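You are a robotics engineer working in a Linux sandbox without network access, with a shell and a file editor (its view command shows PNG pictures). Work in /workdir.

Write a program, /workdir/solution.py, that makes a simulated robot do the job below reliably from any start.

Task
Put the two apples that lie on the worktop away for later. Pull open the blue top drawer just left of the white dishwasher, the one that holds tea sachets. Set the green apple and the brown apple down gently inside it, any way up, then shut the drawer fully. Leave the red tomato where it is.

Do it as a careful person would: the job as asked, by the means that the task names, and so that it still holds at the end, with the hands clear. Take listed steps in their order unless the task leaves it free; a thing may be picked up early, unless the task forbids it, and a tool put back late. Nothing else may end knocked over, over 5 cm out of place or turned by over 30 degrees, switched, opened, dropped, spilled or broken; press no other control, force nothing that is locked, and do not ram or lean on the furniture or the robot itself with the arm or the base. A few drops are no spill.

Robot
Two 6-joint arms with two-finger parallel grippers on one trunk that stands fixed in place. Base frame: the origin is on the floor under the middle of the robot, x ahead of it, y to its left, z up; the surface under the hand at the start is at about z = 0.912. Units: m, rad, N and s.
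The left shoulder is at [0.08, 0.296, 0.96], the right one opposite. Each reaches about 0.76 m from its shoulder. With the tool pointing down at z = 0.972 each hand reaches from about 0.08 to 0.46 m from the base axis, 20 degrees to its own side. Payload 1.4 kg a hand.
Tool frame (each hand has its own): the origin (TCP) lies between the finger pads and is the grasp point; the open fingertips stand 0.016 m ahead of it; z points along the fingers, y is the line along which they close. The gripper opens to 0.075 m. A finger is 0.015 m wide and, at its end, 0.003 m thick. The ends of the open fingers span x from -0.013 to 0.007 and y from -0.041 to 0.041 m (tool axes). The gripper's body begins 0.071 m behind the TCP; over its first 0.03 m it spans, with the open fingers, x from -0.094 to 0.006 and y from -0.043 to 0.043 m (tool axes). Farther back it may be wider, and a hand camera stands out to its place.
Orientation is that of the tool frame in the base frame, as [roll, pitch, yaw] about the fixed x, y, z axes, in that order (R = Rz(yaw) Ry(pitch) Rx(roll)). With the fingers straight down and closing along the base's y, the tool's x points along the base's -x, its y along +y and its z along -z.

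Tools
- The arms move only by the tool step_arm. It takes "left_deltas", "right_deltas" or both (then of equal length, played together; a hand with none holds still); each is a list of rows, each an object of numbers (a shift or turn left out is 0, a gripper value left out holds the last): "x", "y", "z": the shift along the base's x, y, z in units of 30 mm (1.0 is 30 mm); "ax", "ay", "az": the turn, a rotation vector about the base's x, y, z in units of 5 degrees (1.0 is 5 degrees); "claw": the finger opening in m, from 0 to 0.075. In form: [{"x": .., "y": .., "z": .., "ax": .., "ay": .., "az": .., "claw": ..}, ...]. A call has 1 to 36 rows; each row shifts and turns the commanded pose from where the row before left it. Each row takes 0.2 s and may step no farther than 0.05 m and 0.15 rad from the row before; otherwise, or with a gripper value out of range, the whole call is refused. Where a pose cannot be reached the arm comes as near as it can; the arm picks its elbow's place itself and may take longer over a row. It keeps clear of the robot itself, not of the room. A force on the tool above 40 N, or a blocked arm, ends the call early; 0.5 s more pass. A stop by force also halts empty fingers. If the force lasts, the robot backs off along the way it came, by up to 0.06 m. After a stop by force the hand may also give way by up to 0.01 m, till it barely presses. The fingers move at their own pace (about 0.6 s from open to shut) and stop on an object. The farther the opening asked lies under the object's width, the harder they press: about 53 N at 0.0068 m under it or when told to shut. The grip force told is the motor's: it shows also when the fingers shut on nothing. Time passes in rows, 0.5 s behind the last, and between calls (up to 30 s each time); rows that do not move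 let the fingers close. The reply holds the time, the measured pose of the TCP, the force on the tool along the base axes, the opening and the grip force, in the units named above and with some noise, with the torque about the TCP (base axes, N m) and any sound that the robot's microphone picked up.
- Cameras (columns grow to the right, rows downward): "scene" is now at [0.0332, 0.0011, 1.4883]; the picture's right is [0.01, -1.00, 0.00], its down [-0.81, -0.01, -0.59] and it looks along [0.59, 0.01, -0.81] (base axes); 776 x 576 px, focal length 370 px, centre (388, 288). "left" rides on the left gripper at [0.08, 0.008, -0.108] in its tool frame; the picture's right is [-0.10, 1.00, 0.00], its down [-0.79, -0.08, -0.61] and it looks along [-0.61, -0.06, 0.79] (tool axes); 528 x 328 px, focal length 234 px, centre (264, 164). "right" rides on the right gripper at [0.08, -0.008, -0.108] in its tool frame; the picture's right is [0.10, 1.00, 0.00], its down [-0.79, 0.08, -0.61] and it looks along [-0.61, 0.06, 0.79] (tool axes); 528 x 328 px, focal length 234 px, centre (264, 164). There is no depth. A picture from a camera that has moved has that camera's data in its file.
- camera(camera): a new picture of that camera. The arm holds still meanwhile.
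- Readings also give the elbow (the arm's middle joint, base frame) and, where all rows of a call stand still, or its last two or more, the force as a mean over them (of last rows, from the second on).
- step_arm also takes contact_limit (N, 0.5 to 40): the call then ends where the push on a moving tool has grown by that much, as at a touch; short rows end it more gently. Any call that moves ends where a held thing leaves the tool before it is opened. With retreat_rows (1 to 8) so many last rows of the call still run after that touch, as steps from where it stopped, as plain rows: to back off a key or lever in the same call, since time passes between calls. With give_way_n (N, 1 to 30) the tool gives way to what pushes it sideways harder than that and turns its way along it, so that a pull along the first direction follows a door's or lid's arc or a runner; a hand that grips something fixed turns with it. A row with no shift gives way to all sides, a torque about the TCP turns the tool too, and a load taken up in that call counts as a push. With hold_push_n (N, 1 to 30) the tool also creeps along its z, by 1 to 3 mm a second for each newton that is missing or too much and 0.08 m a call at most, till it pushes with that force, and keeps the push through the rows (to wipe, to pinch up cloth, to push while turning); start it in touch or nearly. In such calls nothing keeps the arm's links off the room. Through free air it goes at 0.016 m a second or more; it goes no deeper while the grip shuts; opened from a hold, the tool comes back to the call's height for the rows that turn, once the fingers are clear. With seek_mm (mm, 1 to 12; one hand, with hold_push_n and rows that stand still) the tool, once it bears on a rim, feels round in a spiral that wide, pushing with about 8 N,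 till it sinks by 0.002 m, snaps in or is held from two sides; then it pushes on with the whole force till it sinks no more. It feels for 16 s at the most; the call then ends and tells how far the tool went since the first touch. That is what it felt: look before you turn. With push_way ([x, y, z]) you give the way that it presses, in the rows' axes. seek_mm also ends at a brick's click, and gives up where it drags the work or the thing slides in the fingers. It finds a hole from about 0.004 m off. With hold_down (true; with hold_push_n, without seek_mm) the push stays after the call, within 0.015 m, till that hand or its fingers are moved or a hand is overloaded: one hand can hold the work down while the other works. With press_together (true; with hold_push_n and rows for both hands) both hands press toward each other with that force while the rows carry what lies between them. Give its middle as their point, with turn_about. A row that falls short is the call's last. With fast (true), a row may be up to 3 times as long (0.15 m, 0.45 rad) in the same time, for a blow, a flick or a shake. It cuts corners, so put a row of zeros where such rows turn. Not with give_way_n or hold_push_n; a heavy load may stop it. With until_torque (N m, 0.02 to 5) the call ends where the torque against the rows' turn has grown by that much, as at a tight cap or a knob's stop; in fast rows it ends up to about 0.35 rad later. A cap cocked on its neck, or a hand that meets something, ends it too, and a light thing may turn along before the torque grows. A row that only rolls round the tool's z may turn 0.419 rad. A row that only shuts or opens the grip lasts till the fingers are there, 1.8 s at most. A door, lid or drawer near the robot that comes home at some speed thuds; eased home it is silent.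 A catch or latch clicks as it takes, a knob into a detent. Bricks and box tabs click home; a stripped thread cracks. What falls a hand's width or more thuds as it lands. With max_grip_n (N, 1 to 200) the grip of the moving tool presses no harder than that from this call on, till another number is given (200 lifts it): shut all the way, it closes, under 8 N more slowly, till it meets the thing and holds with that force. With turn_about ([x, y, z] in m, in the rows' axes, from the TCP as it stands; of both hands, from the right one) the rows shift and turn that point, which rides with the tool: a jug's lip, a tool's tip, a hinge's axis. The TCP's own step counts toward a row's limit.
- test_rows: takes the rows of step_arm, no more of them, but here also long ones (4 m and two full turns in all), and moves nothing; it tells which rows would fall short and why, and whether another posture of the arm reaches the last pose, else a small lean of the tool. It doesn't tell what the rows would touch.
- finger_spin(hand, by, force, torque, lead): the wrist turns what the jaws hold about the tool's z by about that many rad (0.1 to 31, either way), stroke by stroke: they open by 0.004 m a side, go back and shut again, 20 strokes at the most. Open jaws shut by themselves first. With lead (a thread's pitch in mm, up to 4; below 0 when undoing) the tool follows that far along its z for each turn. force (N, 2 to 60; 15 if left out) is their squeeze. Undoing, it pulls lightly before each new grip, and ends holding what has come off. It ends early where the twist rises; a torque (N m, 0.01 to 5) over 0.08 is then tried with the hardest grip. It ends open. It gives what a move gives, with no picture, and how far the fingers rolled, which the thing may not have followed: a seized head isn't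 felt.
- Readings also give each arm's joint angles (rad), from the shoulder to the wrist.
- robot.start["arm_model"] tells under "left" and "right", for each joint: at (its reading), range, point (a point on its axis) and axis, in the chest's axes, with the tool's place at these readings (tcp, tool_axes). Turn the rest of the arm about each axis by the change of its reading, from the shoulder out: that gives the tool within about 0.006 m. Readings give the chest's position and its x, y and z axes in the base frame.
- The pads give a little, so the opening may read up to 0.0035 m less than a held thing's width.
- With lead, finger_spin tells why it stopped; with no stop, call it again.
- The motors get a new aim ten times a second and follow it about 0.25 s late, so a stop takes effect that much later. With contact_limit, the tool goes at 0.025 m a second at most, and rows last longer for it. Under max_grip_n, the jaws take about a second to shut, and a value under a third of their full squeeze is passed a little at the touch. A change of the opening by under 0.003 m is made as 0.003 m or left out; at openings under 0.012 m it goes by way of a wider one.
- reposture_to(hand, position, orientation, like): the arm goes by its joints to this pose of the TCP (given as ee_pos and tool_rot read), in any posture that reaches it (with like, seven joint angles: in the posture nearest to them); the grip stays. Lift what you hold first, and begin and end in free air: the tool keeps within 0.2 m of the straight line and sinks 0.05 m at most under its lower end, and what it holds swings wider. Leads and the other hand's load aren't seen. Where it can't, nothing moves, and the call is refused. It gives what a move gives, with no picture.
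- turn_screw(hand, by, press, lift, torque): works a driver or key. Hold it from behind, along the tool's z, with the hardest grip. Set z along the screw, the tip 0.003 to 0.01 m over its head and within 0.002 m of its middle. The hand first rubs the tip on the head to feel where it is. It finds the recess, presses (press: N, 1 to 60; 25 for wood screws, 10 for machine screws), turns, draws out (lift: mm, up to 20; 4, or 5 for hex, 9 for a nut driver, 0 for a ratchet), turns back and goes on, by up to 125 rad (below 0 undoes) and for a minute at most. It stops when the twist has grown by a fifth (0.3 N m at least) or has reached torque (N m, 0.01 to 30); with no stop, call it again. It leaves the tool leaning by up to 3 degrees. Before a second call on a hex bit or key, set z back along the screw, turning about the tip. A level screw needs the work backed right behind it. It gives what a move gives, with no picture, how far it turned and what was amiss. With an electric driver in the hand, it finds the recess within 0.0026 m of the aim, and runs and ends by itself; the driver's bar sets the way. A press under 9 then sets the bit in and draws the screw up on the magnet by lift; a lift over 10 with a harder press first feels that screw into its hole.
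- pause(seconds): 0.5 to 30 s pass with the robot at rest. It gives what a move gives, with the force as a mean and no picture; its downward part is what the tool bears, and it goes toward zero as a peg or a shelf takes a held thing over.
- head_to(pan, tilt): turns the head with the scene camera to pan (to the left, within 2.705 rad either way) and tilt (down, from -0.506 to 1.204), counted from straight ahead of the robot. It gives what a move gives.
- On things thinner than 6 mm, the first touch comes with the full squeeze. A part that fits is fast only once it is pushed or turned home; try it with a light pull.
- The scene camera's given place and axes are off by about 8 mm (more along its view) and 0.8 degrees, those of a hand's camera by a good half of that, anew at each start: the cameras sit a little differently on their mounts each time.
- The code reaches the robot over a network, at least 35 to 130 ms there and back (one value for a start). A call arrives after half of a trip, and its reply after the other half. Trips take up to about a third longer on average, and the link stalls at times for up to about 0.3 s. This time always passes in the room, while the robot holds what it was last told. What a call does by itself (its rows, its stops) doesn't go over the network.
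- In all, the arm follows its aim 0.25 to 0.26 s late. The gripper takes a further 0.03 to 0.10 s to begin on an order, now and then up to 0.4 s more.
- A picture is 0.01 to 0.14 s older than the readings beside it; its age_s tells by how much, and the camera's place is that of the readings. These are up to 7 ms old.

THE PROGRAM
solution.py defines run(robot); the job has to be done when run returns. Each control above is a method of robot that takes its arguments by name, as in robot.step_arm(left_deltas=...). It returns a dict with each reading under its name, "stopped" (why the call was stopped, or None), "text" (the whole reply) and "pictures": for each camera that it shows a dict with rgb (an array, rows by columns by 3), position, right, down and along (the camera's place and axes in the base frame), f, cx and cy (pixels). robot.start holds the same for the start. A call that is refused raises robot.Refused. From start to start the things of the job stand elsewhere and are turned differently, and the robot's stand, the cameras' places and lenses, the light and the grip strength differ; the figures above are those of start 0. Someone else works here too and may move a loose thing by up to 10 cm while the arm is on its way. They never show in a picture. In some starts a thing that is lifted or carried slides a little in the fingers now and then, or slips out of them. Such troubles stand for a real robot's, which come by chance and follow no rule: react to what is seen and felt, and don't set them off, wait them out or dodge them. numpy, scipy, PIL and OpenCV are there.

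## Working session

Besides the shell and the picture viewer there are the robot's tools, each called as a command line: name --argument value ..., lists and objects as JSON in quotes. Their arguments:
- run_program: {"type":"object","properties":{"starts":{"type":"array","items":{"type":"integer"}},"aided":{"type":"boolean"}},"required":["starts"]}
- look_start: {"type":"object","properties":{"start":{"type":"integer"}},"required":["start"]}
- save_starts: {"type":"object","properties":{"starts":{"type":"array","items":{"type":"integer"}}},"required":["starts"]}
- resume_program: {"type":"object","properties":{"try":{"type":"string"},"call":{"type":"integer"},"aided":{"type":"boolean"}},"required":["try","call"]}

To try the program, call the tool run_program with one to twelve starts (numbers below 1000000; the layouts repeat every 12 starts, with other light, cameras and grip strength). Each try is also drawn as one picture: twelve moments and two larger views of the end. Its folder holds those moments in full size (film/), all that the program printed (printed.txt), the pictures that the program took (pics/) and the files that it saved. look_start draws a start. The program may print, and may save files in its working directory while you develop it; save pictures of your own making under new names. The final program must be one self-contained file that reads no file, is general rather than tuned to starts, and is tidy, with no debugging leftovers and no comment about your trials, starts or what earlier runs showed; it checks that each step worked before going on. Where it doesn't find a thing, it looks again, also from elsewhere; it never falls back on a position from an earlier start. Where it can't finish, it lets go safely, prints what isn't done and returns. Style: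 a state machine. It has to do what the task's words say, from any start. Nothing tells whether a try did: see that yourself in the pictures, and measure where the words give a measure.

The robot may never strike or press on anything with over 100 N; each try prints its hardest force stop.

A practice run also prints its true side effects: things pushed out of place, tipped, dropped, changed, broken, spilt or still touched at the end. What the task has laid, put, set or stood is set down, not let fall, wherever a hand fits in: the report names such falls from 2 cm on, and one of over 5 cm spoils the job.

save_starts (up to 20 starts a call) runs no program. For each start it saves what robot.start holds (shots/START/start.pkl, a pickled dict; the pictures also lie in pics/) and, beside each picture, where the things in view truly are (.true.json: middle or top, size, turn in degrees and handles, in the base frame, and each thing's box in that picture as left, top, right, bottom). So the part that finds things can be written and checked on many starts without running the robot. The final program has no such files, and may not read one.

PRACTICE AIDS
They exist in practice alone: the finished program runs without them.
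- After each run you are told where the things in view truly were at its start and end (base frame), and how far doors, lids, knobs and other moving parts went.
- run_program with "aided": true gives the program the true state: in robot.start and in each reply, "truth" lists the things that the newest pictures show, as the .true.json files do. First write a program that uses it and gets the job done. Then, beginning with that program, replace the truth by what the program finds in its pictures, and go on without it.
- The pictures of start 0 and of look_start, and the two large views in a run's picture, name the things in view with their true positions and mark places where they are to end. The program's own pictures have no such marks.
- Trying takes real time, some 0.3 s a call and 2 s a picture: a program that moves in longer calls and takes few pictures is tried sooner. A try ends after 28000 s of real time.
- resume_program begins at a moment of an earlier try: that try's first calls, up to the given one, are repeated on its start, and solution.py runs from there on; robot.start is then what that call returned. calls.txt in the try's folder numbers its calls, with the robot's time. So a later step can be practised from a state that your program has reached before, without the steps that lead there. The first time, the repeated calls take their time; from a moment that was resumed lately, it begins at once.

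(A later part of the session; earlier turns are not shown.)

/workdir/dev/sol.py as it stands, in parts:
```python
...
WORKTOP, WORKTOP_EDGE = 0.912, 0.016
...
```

```bash
cd /workdir; ls; ls src dev runs; cat dev/build.sh; cat src/a_geom.py
```

```text
dev
pics
runs
shots
solution.py
src
start0
dev:
avg.py
build.sh
fitedges.py
kin.py
m1.png
m2.png
mont.py
sfm.pkl
sfm.py
sol.py
t.py
t2.py
tk.py
util.py
x.py
xbase.py

runs:
002_start2
003_start5
004_start0
005_start0
006_start0
007_start24
007_start25
007_start26
007_start29
007_start30
007_start34

src:
a_geom.py
b_vision.py
#!/bin/bash
cd /workdir; cat src/[a-e]_*.py > dev/sol.py
"""Puts the two apples into the tea drawer and shuts it.

The job is a state machine (class Job, at the end). It rests on a model of the arms, a model of the
kitchen's fixed furniture whose place is found in the head camera's pictures, and on the hand cameras,
which guide the last part of every reach.

Kitchen axes: the origin is on the floor under the shut drawer's handle; `d` points into the cabinets,
`l` to the left along them, `z` up. Units are m, rad, N and s.
"""
import cv2
import numpy as np
from scipy.ndimage import map_coordinates
from scipy.optimize import least_squares
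from scipy.spatial.transform import Rotation

UP = np.array([0.0, 0.0, 1.0])
norm = np.linalg.norm


def unit(v):
    return v / norm(v, axis=-1, keepdims=True)


def turn(vector):
    return Rotation.from_rotvec(vector).as_matrix()


def turn_between(first, second):
    return Rotation.from_matrix(second @ first.T).as_rotvec()


def grid(*axes):
    """Every combination of the given values, as one flat array for each axis."""
    return [a.ravel() for a in np.meshgrid(*axes, indexing="ij")]


def degrees(first, last, step):
    return np.radians(np.arange(first, last + 1e-6, step))


def tool_axes(heading, dip, roll):
    """Orientation of a tool that points `dip` below the horizontal; at roll 0 its camera is underneath."""
    heading, dip, roll = np.broadcast_arrays(heading, dip, roll)
    z = np.stack([np.cos(heading) * np.cos(dip), np.sin(heading) * np.cos(dip), -np.sin(dip)], -1)
    x = np.stack([-np.cos(heading) * np.sin(dip), -np.sin(heading) * np.sin(dip), -np.cos(dip)], -1)
    x = np.cos(roll)[..., None] * x + np.sin(roll)[..., None] * np.cross(z, x)
    return np.stack([x, np.cross(z, x), z], -1)


# ---------------------------------------------------------------------------------------------- arms

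HANDS = ("left", "right")
MOUNT = {"left": np.array([0.06, 0.3, 0.96]), "right": np.array([0.06, -0.3, 0.96])}
SHOULDER_OUT, UPPER_ARM, FOREARM, FOREARM_BEND, WRIST = 0.02, 0.264, 0.2523, 0.2402, 0.0738
WRIST_TO_TCP = np.array([0.044, 0.0, 0.1666])
# Joints: swivel, shoulder, elbow, wrist pitch, wrist yaw, roll.
JOINT_LOW = np.array([-2.5, -1.5, 0.3, -1.536, -1.536, -2.059])
JOINT_HIGH = np.array([2.5, 2.05, 3.0, 1.536, 1.536, 2.059])
OPEN = 0.075
PLATE = (-0.075, 0.157, -0.42, 0.42, 0.84, 0.875)


def other(hand):
    return HANDS[1 - HANDS.index(hand)]


def joints_for(hand, position, axes):
    """Inverse kinematics. Gives the joints and how much farther the arm could still stretch."""
    wrist = position - axes @ WRIST_TO_TCP - MOUNT[hand]
    x, z = axes[..., 0], axes[..., 2]
    swivel = np.arctan2(wrist[..., 1], wrist[..., 0])
    out = np.stack([np.cos(swivel), np.sin(swivel), 0 * swivel], -1)
    pitch = np.arctan2((z * out).sum(-1), z[..., 2]) % (2 * np.pi)
    yaw = np.arcsin(np.clip((z * np.cross(UP, out)).sum(-1), -1, 1))
    under = np.cos(pitch)[..., None] * out - np.sin(pitch)[..., None] * UP
    roll = np.arctan2((np.cross(under, x) * z).sum(-1), (under * x).sum(-1))
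    far = np.hypot(wrist[..., 0], wrist[..., 1]) - SHOULDER_OUT - WRIST * np.sin(pitch)
    high = wrist[..., 2] - WRIST * np.cos(pitch)
    span = np.hypot(far, high)
    bend = np.arccos(np.clip((span ** 2 - UPPER_ARM ** 2 - FOREARM ** 2) / (2 * UPPER_ARM * FOREARM), -1, 1))
    shoulder = np.arctan2(far, high) - np.arctan2(FOREARM * np.sin(bend), UPPER_ARM + FOREARM * np.cos(bend))
    elbow = bend + FOREARM_BEND
    joints = np.stack([swivel, shoulder, elbow, pitch - shoulder - elbow, yaw, roll], -1)
    return joints, UPPER_ARM + FOREARM - span


def joint_room(joints):
    return np.minimum(joints - JOINT_LOW, JOINT_HIGH - joints).min(-1)


def links(hand, joints):
    """Forward kinematics: TCP, tool axes and the middles of the spheres that cover the arm."""
    swivel, shoulder, elbow, wrist_pitch, yaw, roll = np.moveaxis(joints[..., None], -2, 0)
    out = np.concatenate([np.cos(swivel), np.sin(swivel), 0 * swivel], -1)

    def way(angle):
        return np.sin(angle) * out + np.cos(angle) * UP

    pitch = shoulder + elbow + wrist_pitch
    root = MOUNT[hand] + SHOULDER_OUT * out
    knee = root + UPPER_ARM * way(shoulder)
    hump = knee + 0.06 * way(shoulder + elbow - np.pi / 2)
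    joint = knee + FOREARM * way(shoulder + elbow - FOREARM_BEND)
    wrist = joint + WRIST * way(pitch)
    under = way(pitch + np.pi / 2)
    z = np.cos(yaw) * way(pitch) + np.sin(yaw) * np.cross(UP, out)
    x = np.cos(roll) * under + np.sin(roll) * np.cross(z, under)
    axes = np.stack([x, np.cross(z, x), z], -1)
    spheres = [root + (knee - root) * k for k in (0.35, 0.6, 0.8, 1.0)]
    spheres += [hump + (joint - hump) * k for k in (0.0, 0.2, 0.4, 0.6, 0.8, 1.0)]
    spheres += [joint - 0.045 * under, wrist - 0.065 * under, wrist - 0.03 * under]
    return wrist + axes @ WRIST_TO_TCP, axes, np.stack(spheres, -2)


ARM_RADII = np.array([0.04, 0.04, 0.05, 0.055, 0.055, 0.045, 0.04, 0.04, 0.04, 0.045, 0.04, 0.042, 0.036])


def hand_spheres(width):
    """Spheres (x, y, z, radius) in the tool frame that cover the fingers, the body and the camera."""
    spheres = []
    sections = ((0.014, -0.009, 0.003), (0.002, -0.014, 0.007), (-0.012, -0.02, 0.012), (-0.026, -0.028, 0.019),
                (-0.04, -0.04, 0.027), (-0.053, -0.065, 0.03), (-0.066, -0.092, 0.032))
    for z, back, thick in sections:
        for x in np.linspace(back + 0.002, 0.005, 2 + int(-back / 0.025)):
            spheres += [(x, side * (width / 2 + thick - 0.002), z, 0.002) for side in (-1, 1)]
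    spheres += [(x, y, -0.086, 0.016) for x in (-0.079, -0.044, -0.009) for y in (-0.03, 0.0, 0.03)]
    spheres += [(-0.044, 0.0, z, 0.034) for z in (-0.115, -0.14, -0.165)]
    spheres += [(x, 0.0, -0.113, 0.01) for x in (0.0, 0.017, 0.034, 0.051, 0.068)]
    spheres += [(0.087, 0.0, -0.114, 0.021)]
    return np.array(spheres)


def body(hand, joints, width, held=None):
    """Middles (base frame) and radii of all spheres of an arm, with what it holds as the last one."""
    tcp, axes, arm = links(hand, joints)
    spheres = hand_spheres(width)
    if held is not None:
        spheres = np.vstack([spheres, held])
    middles = tcp[..., None, :] + spheres[:, :3] @ np.swapaxes(axes, -1, -2)
    return np.concatenate([arm, middles], -2), np.concatenate([ARM_RADII, spheres[:, 3]])


# ------------------------------------------------------------------------------------------- kitchen

WORKTOP, WORKTOP_EDGE = 0.912, 0.016
HANDLE = np.array([0.0, 0.0, 0.786])
FRONT, FRONT_TOP, FRONT_BOTTOM, FRONT_HALF = 0.028, 0.84, 0.727, 0.14
INSIDE_FRONT, INSIDE_HALF, INSIDE_FLOOR, WALL_TOP = 0.057, 0.11, 0.751, 0.825
APPLE_RADIUS, APPLE_HALF_HEIGHT = 0.033, 0.028

# Boxes: d from, d to, l from, l to, z from, z to.
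FURNITURE = {
    "worktop": (WORKTOP_EDGE, 1.0, -3.0, 1.0, 0.873, WORKTOP),
    "board": (0.032, 1.0, -0.13, 0.13, 0.847, 0.873),
    "dishwasher": (0.005, 1.0, -3.0, -0.165, 0.0, 0.88),
    "cupboard": (-0.005, 1.0, -0.165, 1.0, 0.0, 0.69),
    "next drawer": (-0.005, 1.0, 0.15, 1.0, 0.0, 0.84),
    "frame": (0.045, 1.0, -0.17, 0.17, 0.0, 0.88),
    "pantry": (-0.64, -0.362, 0.042, 1.0, 0.0, 2.5),
    "pantry handle": (-0.585, -0.445, 0.003, 0.05, 1.203, 1.223),
    "fridge": (-1.5, -0.64, -0.05, 1.0, 0.0, 2.5),
    "side wall": (-1.0, 1.0, 0.5, 1.0, 0.0, 2.5),
    "back wall": (0.57, 1.0, -3.0, 1.0, 0.0, 2.5),
    "shelf": (0.28, 1.0, -0.48, 1.0, 1.23, 2.5),
    "microwave": (0.13, 1.0, 0.02, 1.0, 0.9, 1.22),
    "microwave corner": (0.04, 1.0, 0.25, 1.0, 0.9, 1.22),
    "toaster": (0.3, 1.0, -0.18, 0.05, 0.9, 1.12),
    "tap": (0.3, 1.0, -1.5, -0.95, 0.9, 1.4),
    "sink rim": (0.05, 1.0, -1.7, -0.79, 0.9, 0.928),
}


def drawer_boxes(opening):
    """The drawer's parts when it stands open by so much."""
    front, back = FRONT - opening, 0.1
    return {
        "front": (front, front + 0.019, -FRONT_HALF, FRONT_HALF, FRONT_BOTTOM, FRONT_TOP),
        "inner front": (front, INSIDE_FRONT - opening, -0.12, 0.12, 0.74, WALL_TOP),
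        "right wall": (front, back, -0.12, -INSIDE_HALF, 0.74, WALL_TOP),
        "left wall": (front, back, INSIDE_HALF, 0.12, 0.74, WALL_TOP),
        "floor": (front, back, -0.12, 0.12, 0.74, INSIDE_FLOOR),
        "handle": (front - 0.033, front, -0.055, 0.055, 0.781, 0.791),
    }


def box_distance(points, box):
    """Signed distance from points to a box."""
    gaps = [np.maximum(box[2 * k] - points[..., k], points[..., k] - box[2 * k + 1]) for k in range(3)]
    outside = np.sqrt(sum(np.maximum(g, 0) ** 2 for g in gaps))
    return outside + np.minimum(np.maximum(np.maximum(gaps[0], gaps[1]), gaps[2]), 0)


class Kitchen:
    """Where the kitchen lies in the base frame."""

    def __init__(self, x, y, heading):
        self.origin = np.array([x, y, 0.0])
        self.heading = heading
        self.axes = turn(heading * UP)
        self.inward, self.leftward = self.axes[:, 0], self.axes[:, 1]

    def to_base(self, points):
        return np.asarray(points) @ self.axes.T + self.origin

    def from_base(self, points):
        return (points - self.origin) @ self.axes
```

```bash
cd /workdir; cat src/b_vision.py; cat dev/util.py dev/tk.py dev/mont.py
```

```text
# ------------------------------------------------------------------------------------------ pictures

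class Picture:
    """A camera picture with the place and axes (columns: right, down, along) it was taken from."""

    def __init__(self, shot):
        self.rgb = cv2.GaussianBlur(np.asarray(shot["rgb"], np.float32), (0, 0), 0.8)
        self.position = np.array(shot["position"], float)
        self.axes = Rotation.from_matrix(np.array([shot["right"], shot["down"], shot["along"]]).T).as_matrix()
        self.focal, self.centre = shot["f"], np.array([shot["cx"], shot["cy"]]) - 0.5
        self.size = np.array(self.rgb.shape[1::-1])
        self.screen = (np.zeros((0, 3)), np.zeros(0))

    def pose(self, error=None):
        """The camera's place and axes, with a mounting error (shift and turn in its own axes) allowed for."""
        if error is None:
            return self.position, self.axes
        return self.position + self.axes @ error[:3], self.axes @ turn(error[3:6])

    def remount(self, error):
        self.position, self.axes = self.pose(error)

    def project(self, points, error=None):
        position, axes = self.pose(error)
        local = (points - position) @ axes
        return self.centre + self.focal * local[..., :2] / np.maximum(local[..., 2:], 1e-3)

    def ray(self, pixels):
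        flat = (pixels - self.centre) / self.focal
        return unit(np.concatenate([flat, np.ones(flat.shape[:-1] + (1,))], -1) @ self.axes.T)

    def inside(self, pixels, border=2):
        return ((pixels >= border) & (pixels < self.size - 1 - border)).all(-1)

    def shows(self, points):
        """Which points lie in the picture and are not screened by the robot's arms."""
        middles, radii = self.screen
        ways, far = unit(points - self.position), norm(points - self.position, axis=-1, keepdims=True)
        along = ways @ (middles - self.position).T
        across = ((middles - self.position) ** 2).sum(-1) - along ** 2
        screened = ((across < (radii + 0.008) ** 2) & (along > 0) & (along < far)).any(-1)
        return self.inside(self.project(points)) & ~screened

    def warmth(self):
        """About -0.5 on blue paint, 0.1 on grey and white, 0.5 on wood."""
        red, blue = self.rgb[..., 0], self.rgb[..., 2]
        return (red - blue) / (red + blue + 12)

    def brightness(self):
        return np.log(self.rgb.mean(-1) + 8)


def sample(image, pixels):
    if image.ndim == 3:
        return np.stack([sample(image[..., k], pixels) for k in range(image.shape[2])], -1)
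    return map_coordinates(image, [pixels[..., 1], pixels[..., 0]], order=1, mode="nearest")


def line(first, last, count):
    return np.linspace(np.array(first, float), np.array(last, float), count)


def steepest(image, pixels, normals, reach):
    """Where the image rises most along each normal, within `reach` pixels, and by how much."""
    steps = np.arange(-reach, reach + 0.01, 0.25)
    spots = pixels[:, None] + steps[:, None] * normals[:, None]
    along = normals[:, None, ::-1] * [1, -1]
    rise = sum(sample(image, spots + normals[:, None] * 1.5 + along * k)
               - sample(image, spots - normals[:, None] * 1.5 + along * k) for k in (-2, 0, 2)) / 3
    best = rise.argmax(1)
    inner = (best > 0) & (best < len(steps) - 1)
    return pixels + steps[best, None] * normals, rise.max(1) * inner


# ------------------------------------------------------------------------------- finding the kitchen

# Patches of even colour (from, to, kind), for the rough search.
PATCHES = (
    ((0.024, -0.75, WORKTOP), (0.024, 0.3, WORKTOP), "wood"),
    ((0.016, -0.75, 0.895), (0.016, 0.3, 0.895), "wood"),
    ((0.07, -0.75, WORKTOP), (0.07, 0.2, WORKTOP), "pale"),
    ((0.53, -0.75, WORKTOP), (0.2, 0.0, WORKTOP), "pale"),
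    ((0.02, -0.22, 0.82), (0.02, -0.22, 0.3), "pale"),
    ((0.02, -0.74, 0.82), (0.02, -0.74, 0.3), "pale"),
    ((0.02, -0.22, 0.82), (0.02, -0.74, 0.82), "pale"),
    ((FRONT, -0.11, 0.8), (FRONT, -0.11, 0.3), "blue"),
    ((FRONT, -0.11, 0.8), (FRONT, 0.35, 0.8), "blue"),
    ((FRONT, -0.86, 0.65), (FRONT, -0.86, 0.3), "blue"),
    ((-0.4, 0.045, 0.6), (-0.4, 0.045, 1.3), "blue"),
    ((0.6, -0.43, 0.95), (0.6, -0.25, 0.95), "wood"),
)

# Straight edges: from, to, a way across the edge, and what rises that way. The kitchen's, then the robot's.
KITCHEN_EDGES = (
    ((0.033, -0.74, WORKTOP), (0.033, -0.2, WORKTOP), (-1, 0, 0), "warmth"),
    ((0.033, -0.2, WORKTOP), (0.033, 0.3, WORKTOP), (-1, 0, 0), "warmth"),
    ((0.016, -0.72, 0.874), (0.016, -0.24, 0.874), (0, 0, 1), "warmth"),
    ((0.02, -0.183, 0.2), (0.02, -0.183, 0.72), (0, 1, 0), "warmth"),
    ((0.045, -0.138, 0.35), (0.045, -0.138, 0.82), (0, -1, 0), "warmth"),
    ((0.6, -0.44, WORKTOP), (0.6, -0.28, WORKTOP), (1, 0, 0), "warmth"),
    ((0.6, -0.76, WORKTOP), (0.6, -0.48, WORKTOP), (-1, 0, 0), "brightness"),
    ((0.6, -0.46, 0.925), (0.6, -0.46, 1.0), (0, 1, 0), "warmth"),
    ((-0.365, 0.045, 0.7), (-0.365, 0.045, 1.4), (1, 0, 0), "warmth"),
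    ((0.3, -0.4, 1.25), (0.3, 0.3, 1.25), (0, 0, -1), "warmth"),
)
ROBOT_EDGES = (
    ((0.157, -0.38, 0.873), (0.157, 0.38, 0.873), (1, 0, 0), "brightness"),
    ((-0.075, -0.4, 0.873), (-0.075, -0.12, 0.873), (-1, 0, 0), "warmth"),
    ((-0.075, 0.12, 0.873), (-0.075, 0.4, 0.873), (-1, 0, 0), "brightness"),
    ((-0.06, -0.42, 0.873), (0.14, -0.42, 0.873), (0, -1, 0), "brightness"),
    ((-0.06, 0.42, 0.873), (0.14, 0.42, 0.873), (0, 1, 0), "brightness"),
)
MOUNTING_SPREAD = np.array([0.005, 0.005, 0.008, 0.009, 0.009, 0.009])


def rough_kitchen(pictures):
    """Tries every heading and place of the kitchen and keeps the one whose colours fit best."""
    headings = degrees(-180, 179, 2.5)
    best = None
    maps = []
    for picture in pictures:
        warmth = cv2.blur(picture.warmth(), (5, 5))
        bright = picture.brightness() - np.median(picture.brightness())
        wood, blue = np.clip((warmth - 0.22) / 0.15, 0, 1), np.clip((-0.12 - warmth) / 0.15, 0, 1)
        pale = (1 - wood) * (1 - blue) * np.clip((bright + 0.3) / 0.3, 0, 1)
        maps.append({"wood": wood - 0.3, "blue": blue - 0.3, "pale": pale - 0.3})
    for stage in range(2):
        if best is None:
            tries = np.stack(grid(headings[abs(headings) < 2], np.arange(0.25, 0.75, 0.025),
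                                  np.arange(-0.7, 0.9, 0.05)), -1)
        else:
            tries = best + np.stack(grid(degrees(-4, 4, 1), np.arange(-0.04, 0.041, 0.008),
                                         np.arange(-0.08, 0.081, 0.01)), -1)
        cos, sin = np.cos(tries[:, :1]), np.sin(tries[:, :1])
        score = np.zeros(len(tries))
        for first, last, kind in PATCHES:
            d, l, z = line(first, last, 7).T
            d, l = d + tries[:, 1:2], l + tries[:, 2:3]
            points = np.stack([cos * d - sin * l, sin * d + cos * l, z + 0 * d], -1)
            for picture, kinds in zip(pictures, maps):
                pixels = picture.project(points)
                seen = picture.inside(pixels)
                column, row = (pixels * seen[..., None]).astype(int).transpose(2, 0, 1)
                score += (kinds[kind][row, column] * seen).sum(1)
        best = tries[score.argmax()]
    return Kitchen(*(turn(best[0] * UP)[:2, :2] @ best[1:]), best[0])


def edge_points(kitchen):
    """For each known edge: points on it in the base frame, the way across it, and what rises that way."""
    for first, last, across, rising in KITCHEN_EDGES:
        yield kitchen.to_base(line(first, last, 14)), kitchen.axes @ across, rising
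    for first, last, across, rising in ROBOT_EDGES:
        yield line(first, last, 14), np.array(across, float), rising


def edge_normals(picture, points, across, error=None):
    """Pixels of points along a straight edge, and the unit normals that point to the side of `across`."""
    pixels = picture.project(points, error)
    normals = unit(picture.project(points + 0.001 * unit(points[-1] - points[0]), error) - pixels + 1e-9)
    normals = normals[:, ::-1] * [1, -1]
    side = ((picture.project(points + 0.001 * across, error) - pixels) * normals).sum(-1, keepdims=True)
    return pixels, normals * np.sign(side)


def find_kitchen(pictures):
    """Fits the kitchen's place and the head camera's mounting error to the edges in the pictures.

    Returns the kitchen, the error and the share of the visible edge points that agree with the fit."""
    rough = rough_kitchen(pictures)
    guess = np.array([0, 0, 0, 0, 0, 0, rough.origin[0], rough.origin[1], rough.heading])
    images = [{"warmth": p.warmth(), "brightness": 0.5 * p.brightness()} for p in pictures]
    for reach in (14, 8, 4, 3):
        matches, visible = [], 0
        for index, (points, across, rising) in enumerate(edge_points(Kitchen(*guess[6:]))):
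            for picture, image in zip(pictures, images):
                pixels, normals = edge_normals(picture, points, across, guess)
                found, rise = steepest(image[rising], pixels, normals, reach)
                shown = picture.shows(points) & picture.inside(pixels, 5)
                good = shown & (rise > 0.08)
                visible += shown.sum() * (index < len(KITCHEN_EDGES))
                matches.append((index, picture, good, found[good], normals[good]))

        def misfit(values):
            edges = [points for points, _, _ in edge_points(Kitchen(*values[6:]))]
            return [((picture.project(edges[index][good], values) - found) * normals).sum(-1)
                    for index, picture, good, found, normals in matches]

        def cost(values):
            off = np.concatenate(misfit(values)) / (reach / 5)
            return np.concatenate([np.sign(off) * np.sqrt(np.log1p(off ** 2)), 2 * values[:6] / MOUNTING_SPREAD])

        guess = least_squares(cost, guess, x_scale=0.01, max_nfev=25).x
    agreeing = sum((abs(off) < 1.5).sum() for off, match in zip(misfit(guess), matches) if match[0] < len(KITCHEN_EDGES))
    return Kitchen(*guess[6:]), guess[:6], agreeing / max(visible, 150)
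import numpy as np, json, pickle, cv2
from PIL import Image, ImageDraw
from mont import mont
np.set_printoptions(precision=4,suppress=True,linewidth=170)
def loadpic(path):
    j=json.load(open(path[:-4]+'.json'))
    p={k:(np.array(v) if isinstance(v,list) else v) for k,v in j.items()}
    p['rgb']=np.array(Image.open(path).convert('RGB'));return p
def proj(p,X):
    d=X-p['position'];z=d@p['along']
    return np.stack([p['cx']+p['f']*(d@p['right'])/z,p['cy']+p['f']*(d@p['down'])/z],-1),z
def truth(s):
    t=json.load(open(f'/workdir/shots/{s}/pics/000_scene.true.json'))
    return {x['name']:x for x in t['things']}
def room(s):
    d=truth(s%12)['toaster drawer'];a=-np.array(d['axis']);a/=np.linalg.norm(a)
    R=np.array([a,np.cross([0,0,1],a),[0,0,1]]).T
    o=np.array(d['handles'][0]);o[2]=0
    return o,R
def rect(p,oR,axis,val,ra,rb,res,gamma=1,grid=0.05):
    """axis: fixed coordinate (0 d,1 l,2 z). picture x: ra, picture y: rb (from first to second)"""
    o,R=oR
    a=np.linspace(ra[0],ra[1],int(abs(ra[1]-ra[0])/res)+1);b=np.linspace(rb[0],rb[1],int(abs(rb[1]-rb[0])/res)+1)
    A,B=np.meshgrid(a,b);C=0*A+val
    P=np.stack({0:(C,A,B),1:(A,C,B),2:(B,A,C)}[axis],-1)@R.T+o
    uv,z=proj(p,P);uv[z<0]=-9
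    im=cv2.remap(p['rgb'],(uv[...,0]-.5).astype('f'),(uv[...,1]-.5).astype('f'),cv2.INTER_CUBIC)
    im=Image.fromarray((255*(im/255.)**gamma).astype('u1'));d=ImageDraw.Draw(im)
    if grid:
      for v in np.arange(np.ceil(min(ra)/grid),max(ra)/grid)*grid:
        x=abs(v-ra[0])/res;d.text((x-10,12),f'{v:.2f}',fill='yellow')
        for w in np.arange(np.ceil(min(rb)/grid),max(rb)/grid)*grid:
            y=abs(w-rb[0])/res;d.line([x-2,y,x+2,y],fill='magenta');d.line([x,y-2,x,y+2],fill='magenta')
      for w in np.arange(np.ceil(min(rb)/grid),max(rb)/grid)*grid: d.text((0,abs(w-rb[0])/res-5),f'{w:.2f}',fill='yellow')
    return np.array(im)
from sol import *
from util import room,truth,pickle,mont,loadpic
import time,glob,sys
np.set_printoptions(precision=4,suppress=True,linewidth=170)
def K(s):
    o,R=room(s);return Kitchen(o[0],o[1],np.arctan2(R[1,0],R[0,0]))
def pose(r,h): return np.array(r[h+'_ee_pos']),Rotation.from_euler('xyz',r[h+'_tool_rot']).as_matrix()
def mk(r,shot):
    p=Picture(shot);b=[body(h,joints_for(h,*pose(r,h))[0],OPEN) for h in HANDS]
    p.screen=(np.vstack([x[0] for x in b]),np.concatenate([x[1] for x in b]));return p
def sets():
    for s in (24,25,26,29,30,34):
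        st,L=pickle.load(open(f'../runs/007_start{s}/log.pkl','rb'))
        yield s,[mk(st,st['pictures']['scene'])]+[mk(r,c['pictures']['scene']) for r,c in L]
    for s in range(20):
        st=pickle.load(open(f'../shots/{s}/start.pkl','rb'));yield s,[mk(st,st['pictures']['scene'])]
def draw(p,k,err):
    im=cv2.resize((255*(p.rgb/255)**0.7).astype('u1'),None,fx=1,fy=1)
    for pts,a,r in edge_points(k):
        for u,s in zip(p.project(pts,err),p.shows(pts)):
            if s: cv2.circle(im,tuple(np.round(u).astype(int)),1,(255,0,255),-1)
    return im
if __name__=='__main__':
  for s,P in sets():
    t=time.time();r=rough_kitchen(P);t1=time.time();k,err,sh=find_kitchen(P);T=K(s)
    print(s,'rough',T.from_base(r.origin)[:2],round(np.degrees(r.heading-T.heading),1),'fine',T.from_base(k.origin)[:2],round(np.degrees(k.heading-T.heading),2),'err',(err[:3]*1000).round(),np.degrees(err[3:]).round(2),round(sh,2),round(t1-t,1),round(time.time()-t1,1))
    if s==29: mont([draw(p,k,err) for p in P[1:]],'m1.png',3,620)
import sys
from PIL import Image, ImageDraw
def mont(files,out,cols=3,w=None,labels=None):
    ims=[Image.open(f).convert('RGB') if isinstance(f,str) else Image.fromarray(f) for f in files]
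    if w: ims=[i.resize((w,int(i.height*w/i.width)),Image.LANCZOS) for i in ims]
    W=max(i.width for i in ims);H=max(i.height for i in ims)
    rows=(len(ims)+cols-1)//cols
    M=Image.new('RGB',(W*cols,H*rows))
    for k,i in enumerate(ims):
        M.paste(i,((k%cols)*W,(k//cols)*H))
        lab=labels[k] if labels else (files[k][-40:] if isinstance(files[k],str) else str(k))
        ImageDraw.Draw(M).text(((k%cols)*W+3,(k//cols)*H+3),lab,fill=(255,255,0))
    M.save(out)
if __name__=='__main__':
    mont(sys.argv[4:],sys.argv[1],int(sys.argv[2]),int(sys.argv[3]) or None)
```

```bash
cd /workdir; cat dev/t.py dev/t2.py; cat dev/xbase.py; ls runs/005_start0 runs/005_start0/pics runs/006_start0/pics runs/004_start0/pics; ls runs/007_start24/pics
```

```text
import sys;sys.path.insert(0,'../src')
from a_geom import *
from util import room
np.set_printoptions(precision=3,suppress=True,linewidth=170)
def K(s):
    o,R=room(s);return Kitchen(o[0],o[1],np.arctan2(R[1,0],R[0,0]))
def clear(k,h,q,w,boxes,plate=True):
    P,r=body(h,q,w);L=k.from_base(P).astype('f4')
    c={n:(box_distance(L,b)-r).min(-1) for n,b in boxes.items()}
    if plate: c['plate']=(box_distance(P,PLATE)-r).min(-1)
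    return c
if __name__=='__main__':
  k=K(0);R=tool_axes(k.heading+np.radians(15),np.radians(25),-np.pi/2);p=k.to_base([-0.2296,-0.0144,0.7839])
  q,_=joints_for('left',p,R);print(q,links('left',q)[0]-p,abs(links('left',q)[1]-R).max(),{n:round(float(v),3) for n,v in clear(k,'left',q,0.007,FURNITURE).items() if v<0.05})
  k=K(2);R=Rotation.from_euler('xyz',[3.138,-0.026,3.131]).as_matrix();q,_=joints_for('left',np.array([0.3497,0.3011,0.8899]),R)
  print({n:round(float(v),3) for n,v in clear(k,'left',q,0.075,FURNITURE).items() if v<0.05})
  # placing
  for s,h in ((1,'right'),(0,'right'),(6,'right'),(2,'right'),(5,'left')):
    k=K(s)
    for op in (0.18,0.22,0.28):
      B={**{n:FURNITURE[n] for n in ('worktop','board','dishwasher','frame','pantry')},**drawer_boxes(op)}
      fl=B.pop('floor')
      res=[]
      for d in np.arange(INSIDE_FRONT-op+0.04,-0.02,0.02):
        best=(-1,)
        for l in (-0.07,-0.055,-0.04,-0.02):
          p=k.to_base([d,l,0.781]);az=np.arctan2(*(p-MOUNT[h])[1::-1])
          a,t,r=grid(degrees(-50,50,10),degrees(35,85,5),degrees(-120,120,10))
          R=tool_axes(az+a,t,r);q,sl=joints_for(h,p,R);ok=(joint_room(q)>0.04)&(sl>0.006)
          if not ok.any(): continue
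          c=np.min(list(clear(k,h,q[ok],0.075,B).values()),0);i=c.argmax()
          if c[i]>best[0]: best=(round(float(c[i]),3),l,*[int(round(np.degrees(x[ok][i]))) for x in (a,t,r)])
        res.append((round(float(d),2),)+best)
      print(s,op,res)
from t import *
def grips(k,al,be,fl):
    z0=np.cos(al)[:,None]*k.inward-np.sin(al)[:,None]*UP
    y=(np.sin(al)[:,None]*k.inward+np.cos(al)[:,None]*UP)*fl[:,None]
    z=np.cos(be)[:,None]*z0+np.sin(be)[:,None]*k.leftward
    return np.stack([np.cross(y,z),y,z],-1)
for s in (1,0,6,2,5):
    k=K(s);al,be,fl,ll=grid(degrees(10,75,5),degrees(-30,60,5),[1,-1],[0,-0.015]);R=grips(k,al,be,fl)
    S=np.arange(0,0.33,0.02);OK=[];C=[]
    for op in S:
        p=k.to_base(np.stack([0*ll-op,ll,0*ll+0.786],-1));q,sl=joints_for('left',p,R)
        D=drawer_boxes(op)
        c=np.min(list(clear(k,'left',q,0.012,FURNITURE).values()),0)
        c2=clear(k,'left',q,0.024,{'f':D['front']},False)['f']
        OK.append((joint_room(q)>0.06)&(sl>0.006)&(c>0.015)&(c2>0.001));C.append(c)
    OK=np.array(OK)
    for st in (0,3,5):
      reach=np.cumprod(OK[st:],0).sum(0);o=np.argsort(-reach+al*0.5+abs(be)*0.5)[:5]
      print(s,S[st],[(round(float(S[st+reach[i]-1]),2),int(round(np.degrees(al[i]))),int(round(np.degrees(be[i]))),int(fl[i]),float(ll[i])) for i in o])
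print(grips(K(5),np.array([0.]),np.array([0.]),np.array([1]))[0])
import pickle
np.set_printoptions(precision=4,suppress=True,linewidth=170)
def tool(az,down,roll):
    """tool z at azimuth az, `down` below the horizontal; roll 0: x (camera) underneath"""
    az,down,roll=np.radians([az,down,roll])
    z=np.array([np.cos(az)*np.cos(down),np.sin(az)*np.cos(down),-np.sin(down)])
    x=np.array([-np.cos(az)*np.sin(down),-np.sin(az)*np.sin(down),-np.cos(down)])
    x=Rot.from_rotvec(z*roll).apply(x)
    return np.array([x,np.cross(z,x),z]).T
class X:
    def __init__(s,robot):
        s.b=robot;s.r=robot.start;s.log=[]
        T={t['name']:t for t in s.r.get('truth',[])};s.T=T
        if 'toaster drawer' in T:
            d=T['toaster drawer'];a=-np.array(d['axis']);a/=np.linalg.norm(a)
            s.R=np.array([a,np.cross([0,0,1],a),[0,0,1]]).T;s.o=np.array(d['handles'][0])+a*d['now'];s.o[2]=0
            s.yaw=np.degrees(np.arctan2(a[1],a[0]))
    def P(s,d,l,z): return s.o+s.R@np.array([d,l,z])
    def pose(s,h): return np.array(s.r[h+'_ee_pos']),rpy(s.r[h+'_tool_rot'])
    def go(s,h,p,R=None,claw=None,step=0.03,fix=1,**kw):
        for it in range(1+fix):
            p0,R0=s.pose(h)
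            if R is None: R=R0
            w=Rot.from_matrix(R@R0.T).as_rotvec();d=np.array(p)-p0
            n=int(max(1,np.ceil(np.linalg.norm(d)/step),np.ceil(np.linalg.norm(w)/0.12)))
            row=dict(zip(('x','y','z','ax','ay','az'),map(float,np.r_[d/n/0.03,np.degrees(w)/n/5])))
            if claw is not None: row['claw']=claw
            for k in range(0,n,36):
                s.r=getattr(s.b,'step_arm')(**{h+'_deltas':[row]*min(36,n-k)},**kw)
                if s.r['stopped']: break
            s.show(h,p)
            if s.r['stopped']: break
    def show(s,h,p=None):
        q,R=s.pose(h)
        print(f"t{s.r['t']} {h} room",s.R.T@(q-s.o),'err',None if p is None else q-p,'F',s.r[h+'_contact_force'],'w',s.r[h+'_width'],s.r[h+'_grip_force'],s.r['stopped'],s.r.get('sound',''))
    def claw(s,h,w,**kw):
        s.r=s.b.step_arm(**{h+'_deltas':[{'claw':w}]},**kw);s.show(h)
    def pic(s,*cams):
        for c in cams:
            r=s.b.camera(camera=c);s.log.append((c,dict(s.r),r));pickle.dump(s.log,open('log.pkl','wb'))
    def head(s,a,b): s.r=s.b.head_to(pan=a,tilt=b)
runs/004_start0/pics:
000_left.json
000_left.png
000_right.json
000_right.png
000_scene.json
000_scene.png
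007_scene.json
007_scene.png
010_scene.json
010_scene.png
013_scene.json
013_scene.png
016_scene.json
016_scene.png
019_scene.json
019_scene.png
020_left.json
020_left.png
023_scene.json
023_scene.png
024_left.json
024_left.png
027_scene.json
027_scene.png
028_left.json
028_left.png
031_scene.json
031_scene.png
032_left.json
032_left.png

runs/005_start0:
calls.txt
film
film.png
log.pkl
pics
printed.txt
solution.py

runs/005_start0/pics:
038_left.json
038_left.png
039_scene.json
039_scene.png
042_left.json
042_left.png

runs/006_start0/pics:
052_left.json
052_left.png
053_scene.json
053_scene.png
059_right.json
059_right.png
060_scene.json
060_scene.png
063_right.json
063_right.png
064_scene.json
064_scene.png
067_right.json
067_right.png
068_scene.json
068_scene.png
000_left.json
000_left.png
000_right.json
000_right.png
000_scene.json
000_scene.png
002_scene.json
002_scene.png
004_scene.json
004_scene.png
006_scene.json
006_scene.png
```

View /workdir/start0/pics/000_scene.png

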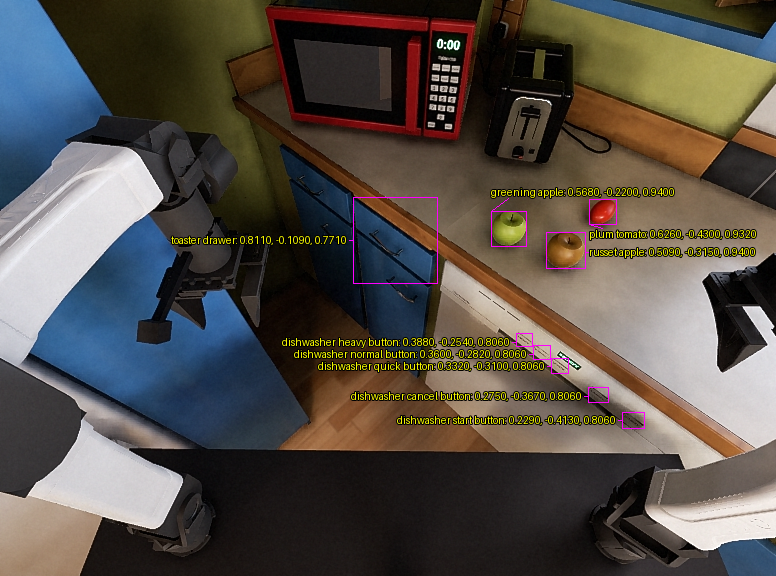

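```bash
cd /workdir; python3 - <<'E'
s=open('src/b_vision.py').read()
a=s.index('KITCHEN_EDGES = (');b=s.index('def rough_kitchen')
new='''KITCHEN_EDGES = (
    ((0.032, -0.74, WORKTOP), (0.032, -0.2, WORKTOP), (-1, 0, 0), "warmth"),
    ((0.032, -0.2, WORKTOP), (0.032, 0.3, WORKTOP), (-1, 0, 0), "warmth"),
    ((0.018, -0.72, 0.874), (0.018, -0.24, 0.874), (0, 0, 1), "warmth"),
    ((0.0256, -0.1774, 0.2), (0.0256, -0.1774, 0.72), (0, 1, 0), "warmth"),
    ((0.038, -0.14, 0.35), (0.038, -0.14, 0.82), (0, -1, 0), "warmth"),
    ((0.595, -0.44, WORKTOP), (0.595, -0.28, WORKTOP), (1, 0, 0), "warmth"),
    ((0.601, -0.76, WORKTOP), (0.601, -0.48, WORKTOP), (-1, 0, 0), "brightness"),
    ((0.6, -0.465, 0.925), (0.6, -0.465, 1.0), (0, 1, 0), "warmth"),
    ((-0.362, 0.041, 0.7), (-0.362, 0.041, 1.4), (1, 0, 0), "warmth"),
    ((0.2844, -0.4, 1.2575), (0.2844, 0.3, 1.2575), (0, 0, -1), "warmth"),
)
ROBOT_EDGES = (
    ((0.162, -0.38, 0.8626), (0.162, 0.38, 0.8626), (1, 0, 0), "brightness"),
    ((-0.076, -0.4, 0.87), (-0.076, -0.12, 0.87), (-1, 0, 0), "warmth"),
    ((-0.076, 0.12, 0.87), (-0.076, 0.4, 0.87), (-1, 0, 0), "brightness"),
    ((-0.06, 0.423, 0.872), (0.14, 0.423, 0.872), (0, 1, 0), "brightness"),
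)
MOUNTING_SPREAD = np.array([0.004, 0.004, 0.008, 0.009, 0.009, 0.009])


'''
open('src/b_vision.py','w').write(s[:a]+new+s[b:])
E
dev/build.sh; cd dev; python3 tk.py 2>&1 | cut -c1-150; cd ..; python3 dev/mont.py dev/m1.png 3 528 runs/004_start0/pics/0{20,24,28,32}_left.png runs/005_start0/pics/0{38,42}_left.png runs/006_start0/pics/0{59,63,67}_right.png
```

```text
24 rough [-0.0134 -0.0364] 0.0 fine [-0.0003 -0.0011] 0.06 err [ 4. -2. -5.] [ 0.37 -0.42 -0.23] 0.96 2.5 3.3
25 rough [-0.008  -0.0248] 1.5 fine [ 0.0012 -0.0002] 0.05 err [-5.  3.  5.] [0.26 0.41 0.76] 0.97 2.4 3.4
26 rough [-0.0136 -0.0366] 0.0 fine [-0.0002 -0.001 ] 0.1 err [-1. -5. -7.] [ 0.75 -0.59  0.35] 0.97 2.4 3.2
29 rough [-0.0212  0.0077] -1.0 fine [-0.0001 -0.0011] -0.02 err [-2. -8. 19.] [ 0.9  -0.09 -0.46] 0.96 2.3 3.3
30 rough [-0.0088  0.0194] -0.5 fine [ 0.0002 -0.0006] 0.11 err [1. 4. 0.] [ 0.23 -0.07 -0.44] 0.98 2.3 3.3
34 rough [0.0118 0.0071] -1.0 fine [ 0.0003 -0.0003] -0.08 err [ 1. -0. -4.] [-1.   -0.39 -0.18] 0.99 2.5 3.0
0 rough [ 0.0116 -0.0364] 0.0 fine [ 0.0043 -0.0061] 0.22 err [0. 0. 6.] [-0.59 -0.66  0.52] 0.74 0.7 1.0
1 rough [0.0111 0.0017] 1.0 fine [ 0.0012 -0.0011] 0.04 err [  1.   1. -13.] [-0.36 -0.42  0.32] 0.75 0.6 1.0
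2 rough [-0.0136 -0.0266] 0.0 fine [-0.0013  0.0053] -0.42 err [ 0.  0. -8.] [ 0.68 -0.32 -0.56] 0.76 0.7 1.0
3 rough [ 0.0109 -0.0262] 0.0 fine [ 0.0029 -0.0033] -0.08 err [0. 1. 2.] [-0.46 -0.77 -0.03] 0.79 0.7 1.0
4 rough [-0.0014 -0.0402] -0.5 fine [ 0.005  -0.0042] -0.1 err [ 0. -1. -8.] [ 0.04 -0.36 -0.24] 0.79 0.7 1.0
5 rough [-0.014  0.014] 0.0 fine [-0.0003  0.001 ] 0.03 err [-1.  0.  6.] [0.17 0.33 0.13] 0.79 0.8 1.1
6 rough [-0.0213  0.0155] -1.0 fine [-0.001   0.0018] 0.02 err [  1.   0. -16.] [ 0.72  0.02 -0.55] 0.73 0.7 1.1
7 rough [0.0096 0.0321] -1.5 fine [-0.0002  0.003 ] -0.2 err [ 1.  2. -3.] [-0.17 -0.21  0.11] 0.78 0.7 1.0
8 rough [-0.0014 -0.0402] -0.5 fine [-0.0055  0.0035] 0.16 err [0. 2. 2.] [-0.   -0.95 -0.24] 0.77 0.7 1.0
9 rough [-0.0088  0.0074] 0.5 fine [ 0.0025 -0.0006] -0.14 err [-0. -0.  4.] [ 0.56 -0.33  0.35] 0.77 0.6 1.0
10 rough [0.012  0.0171] -1.0 fine [ 0.0003 -0.0004] 0.04 err [-4.  5.  7.] [-0.13  0.2  -0.04] 0.81 0.7 1.0
11 rough [-0.0059 -0.0088] 1.0 fine [-0.001   0.0025] 0.17 err [ 1.  4. -9.] [-0.01  0.57 -0.15] 0.73 0.7 1.0
12 rough [ 0.0066 -0.0403] -0.5 fine [ 0.0083 -0.0093] 0.03 err [-0. -1. -2.] [ 0.24 -0.2   0.29] 0.77 0.7 1.2
13 rough [-0.0012  0.    ] -0.5 fine [ 0.0007 -0.0024] 0.11 err [-1. -0. 10.] [-0.04  0.25  0.01] 0.72 0.6 1.0
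14 rough [-0.0216 -0.0166] 0.0 fine [-0.0076  0.0082] -0.07 err [-0. -2. -1.] [ 0.43 -0.09  0.02] 0.77 0.7 1.1
15 rough [-0.014   0.0113] 1.0 fine [-0.0052  0.0063] -0.03 err [ 1.  2. -8.] [-0.    0.44  0.54] 0.78 0.8 1.1
16 rough [-0.0006 -0.0248] 1.5 fine [-0.0012 -0.0013] 0.61 err [ 3.  6. -9.] [-0.07  0.29  0.19] 0.71 0.8 1.0
17 rough [0.0133 0.0203] -2.0 fine [0.0005 0.0002] -0.02 err [ 2.  4. -6.] [-0.85  0.08 -1.02] 0.79 0.7 1.0
18 rough [0.0088 0.0224] -2.5 fine [-0.0041  0.005 ] -0.64 err [ 1.  3. -1.] [-0.89  0.46 -0.01] 0.76 0.7 1.1
19 rough [-0.0054  0.0136] 0.0 fine [-0.0027  0.0051] -0.14 err [-1. -6. -5.] [ 0.26 -0.72  0.28] 0.79 0.7 0.9
```

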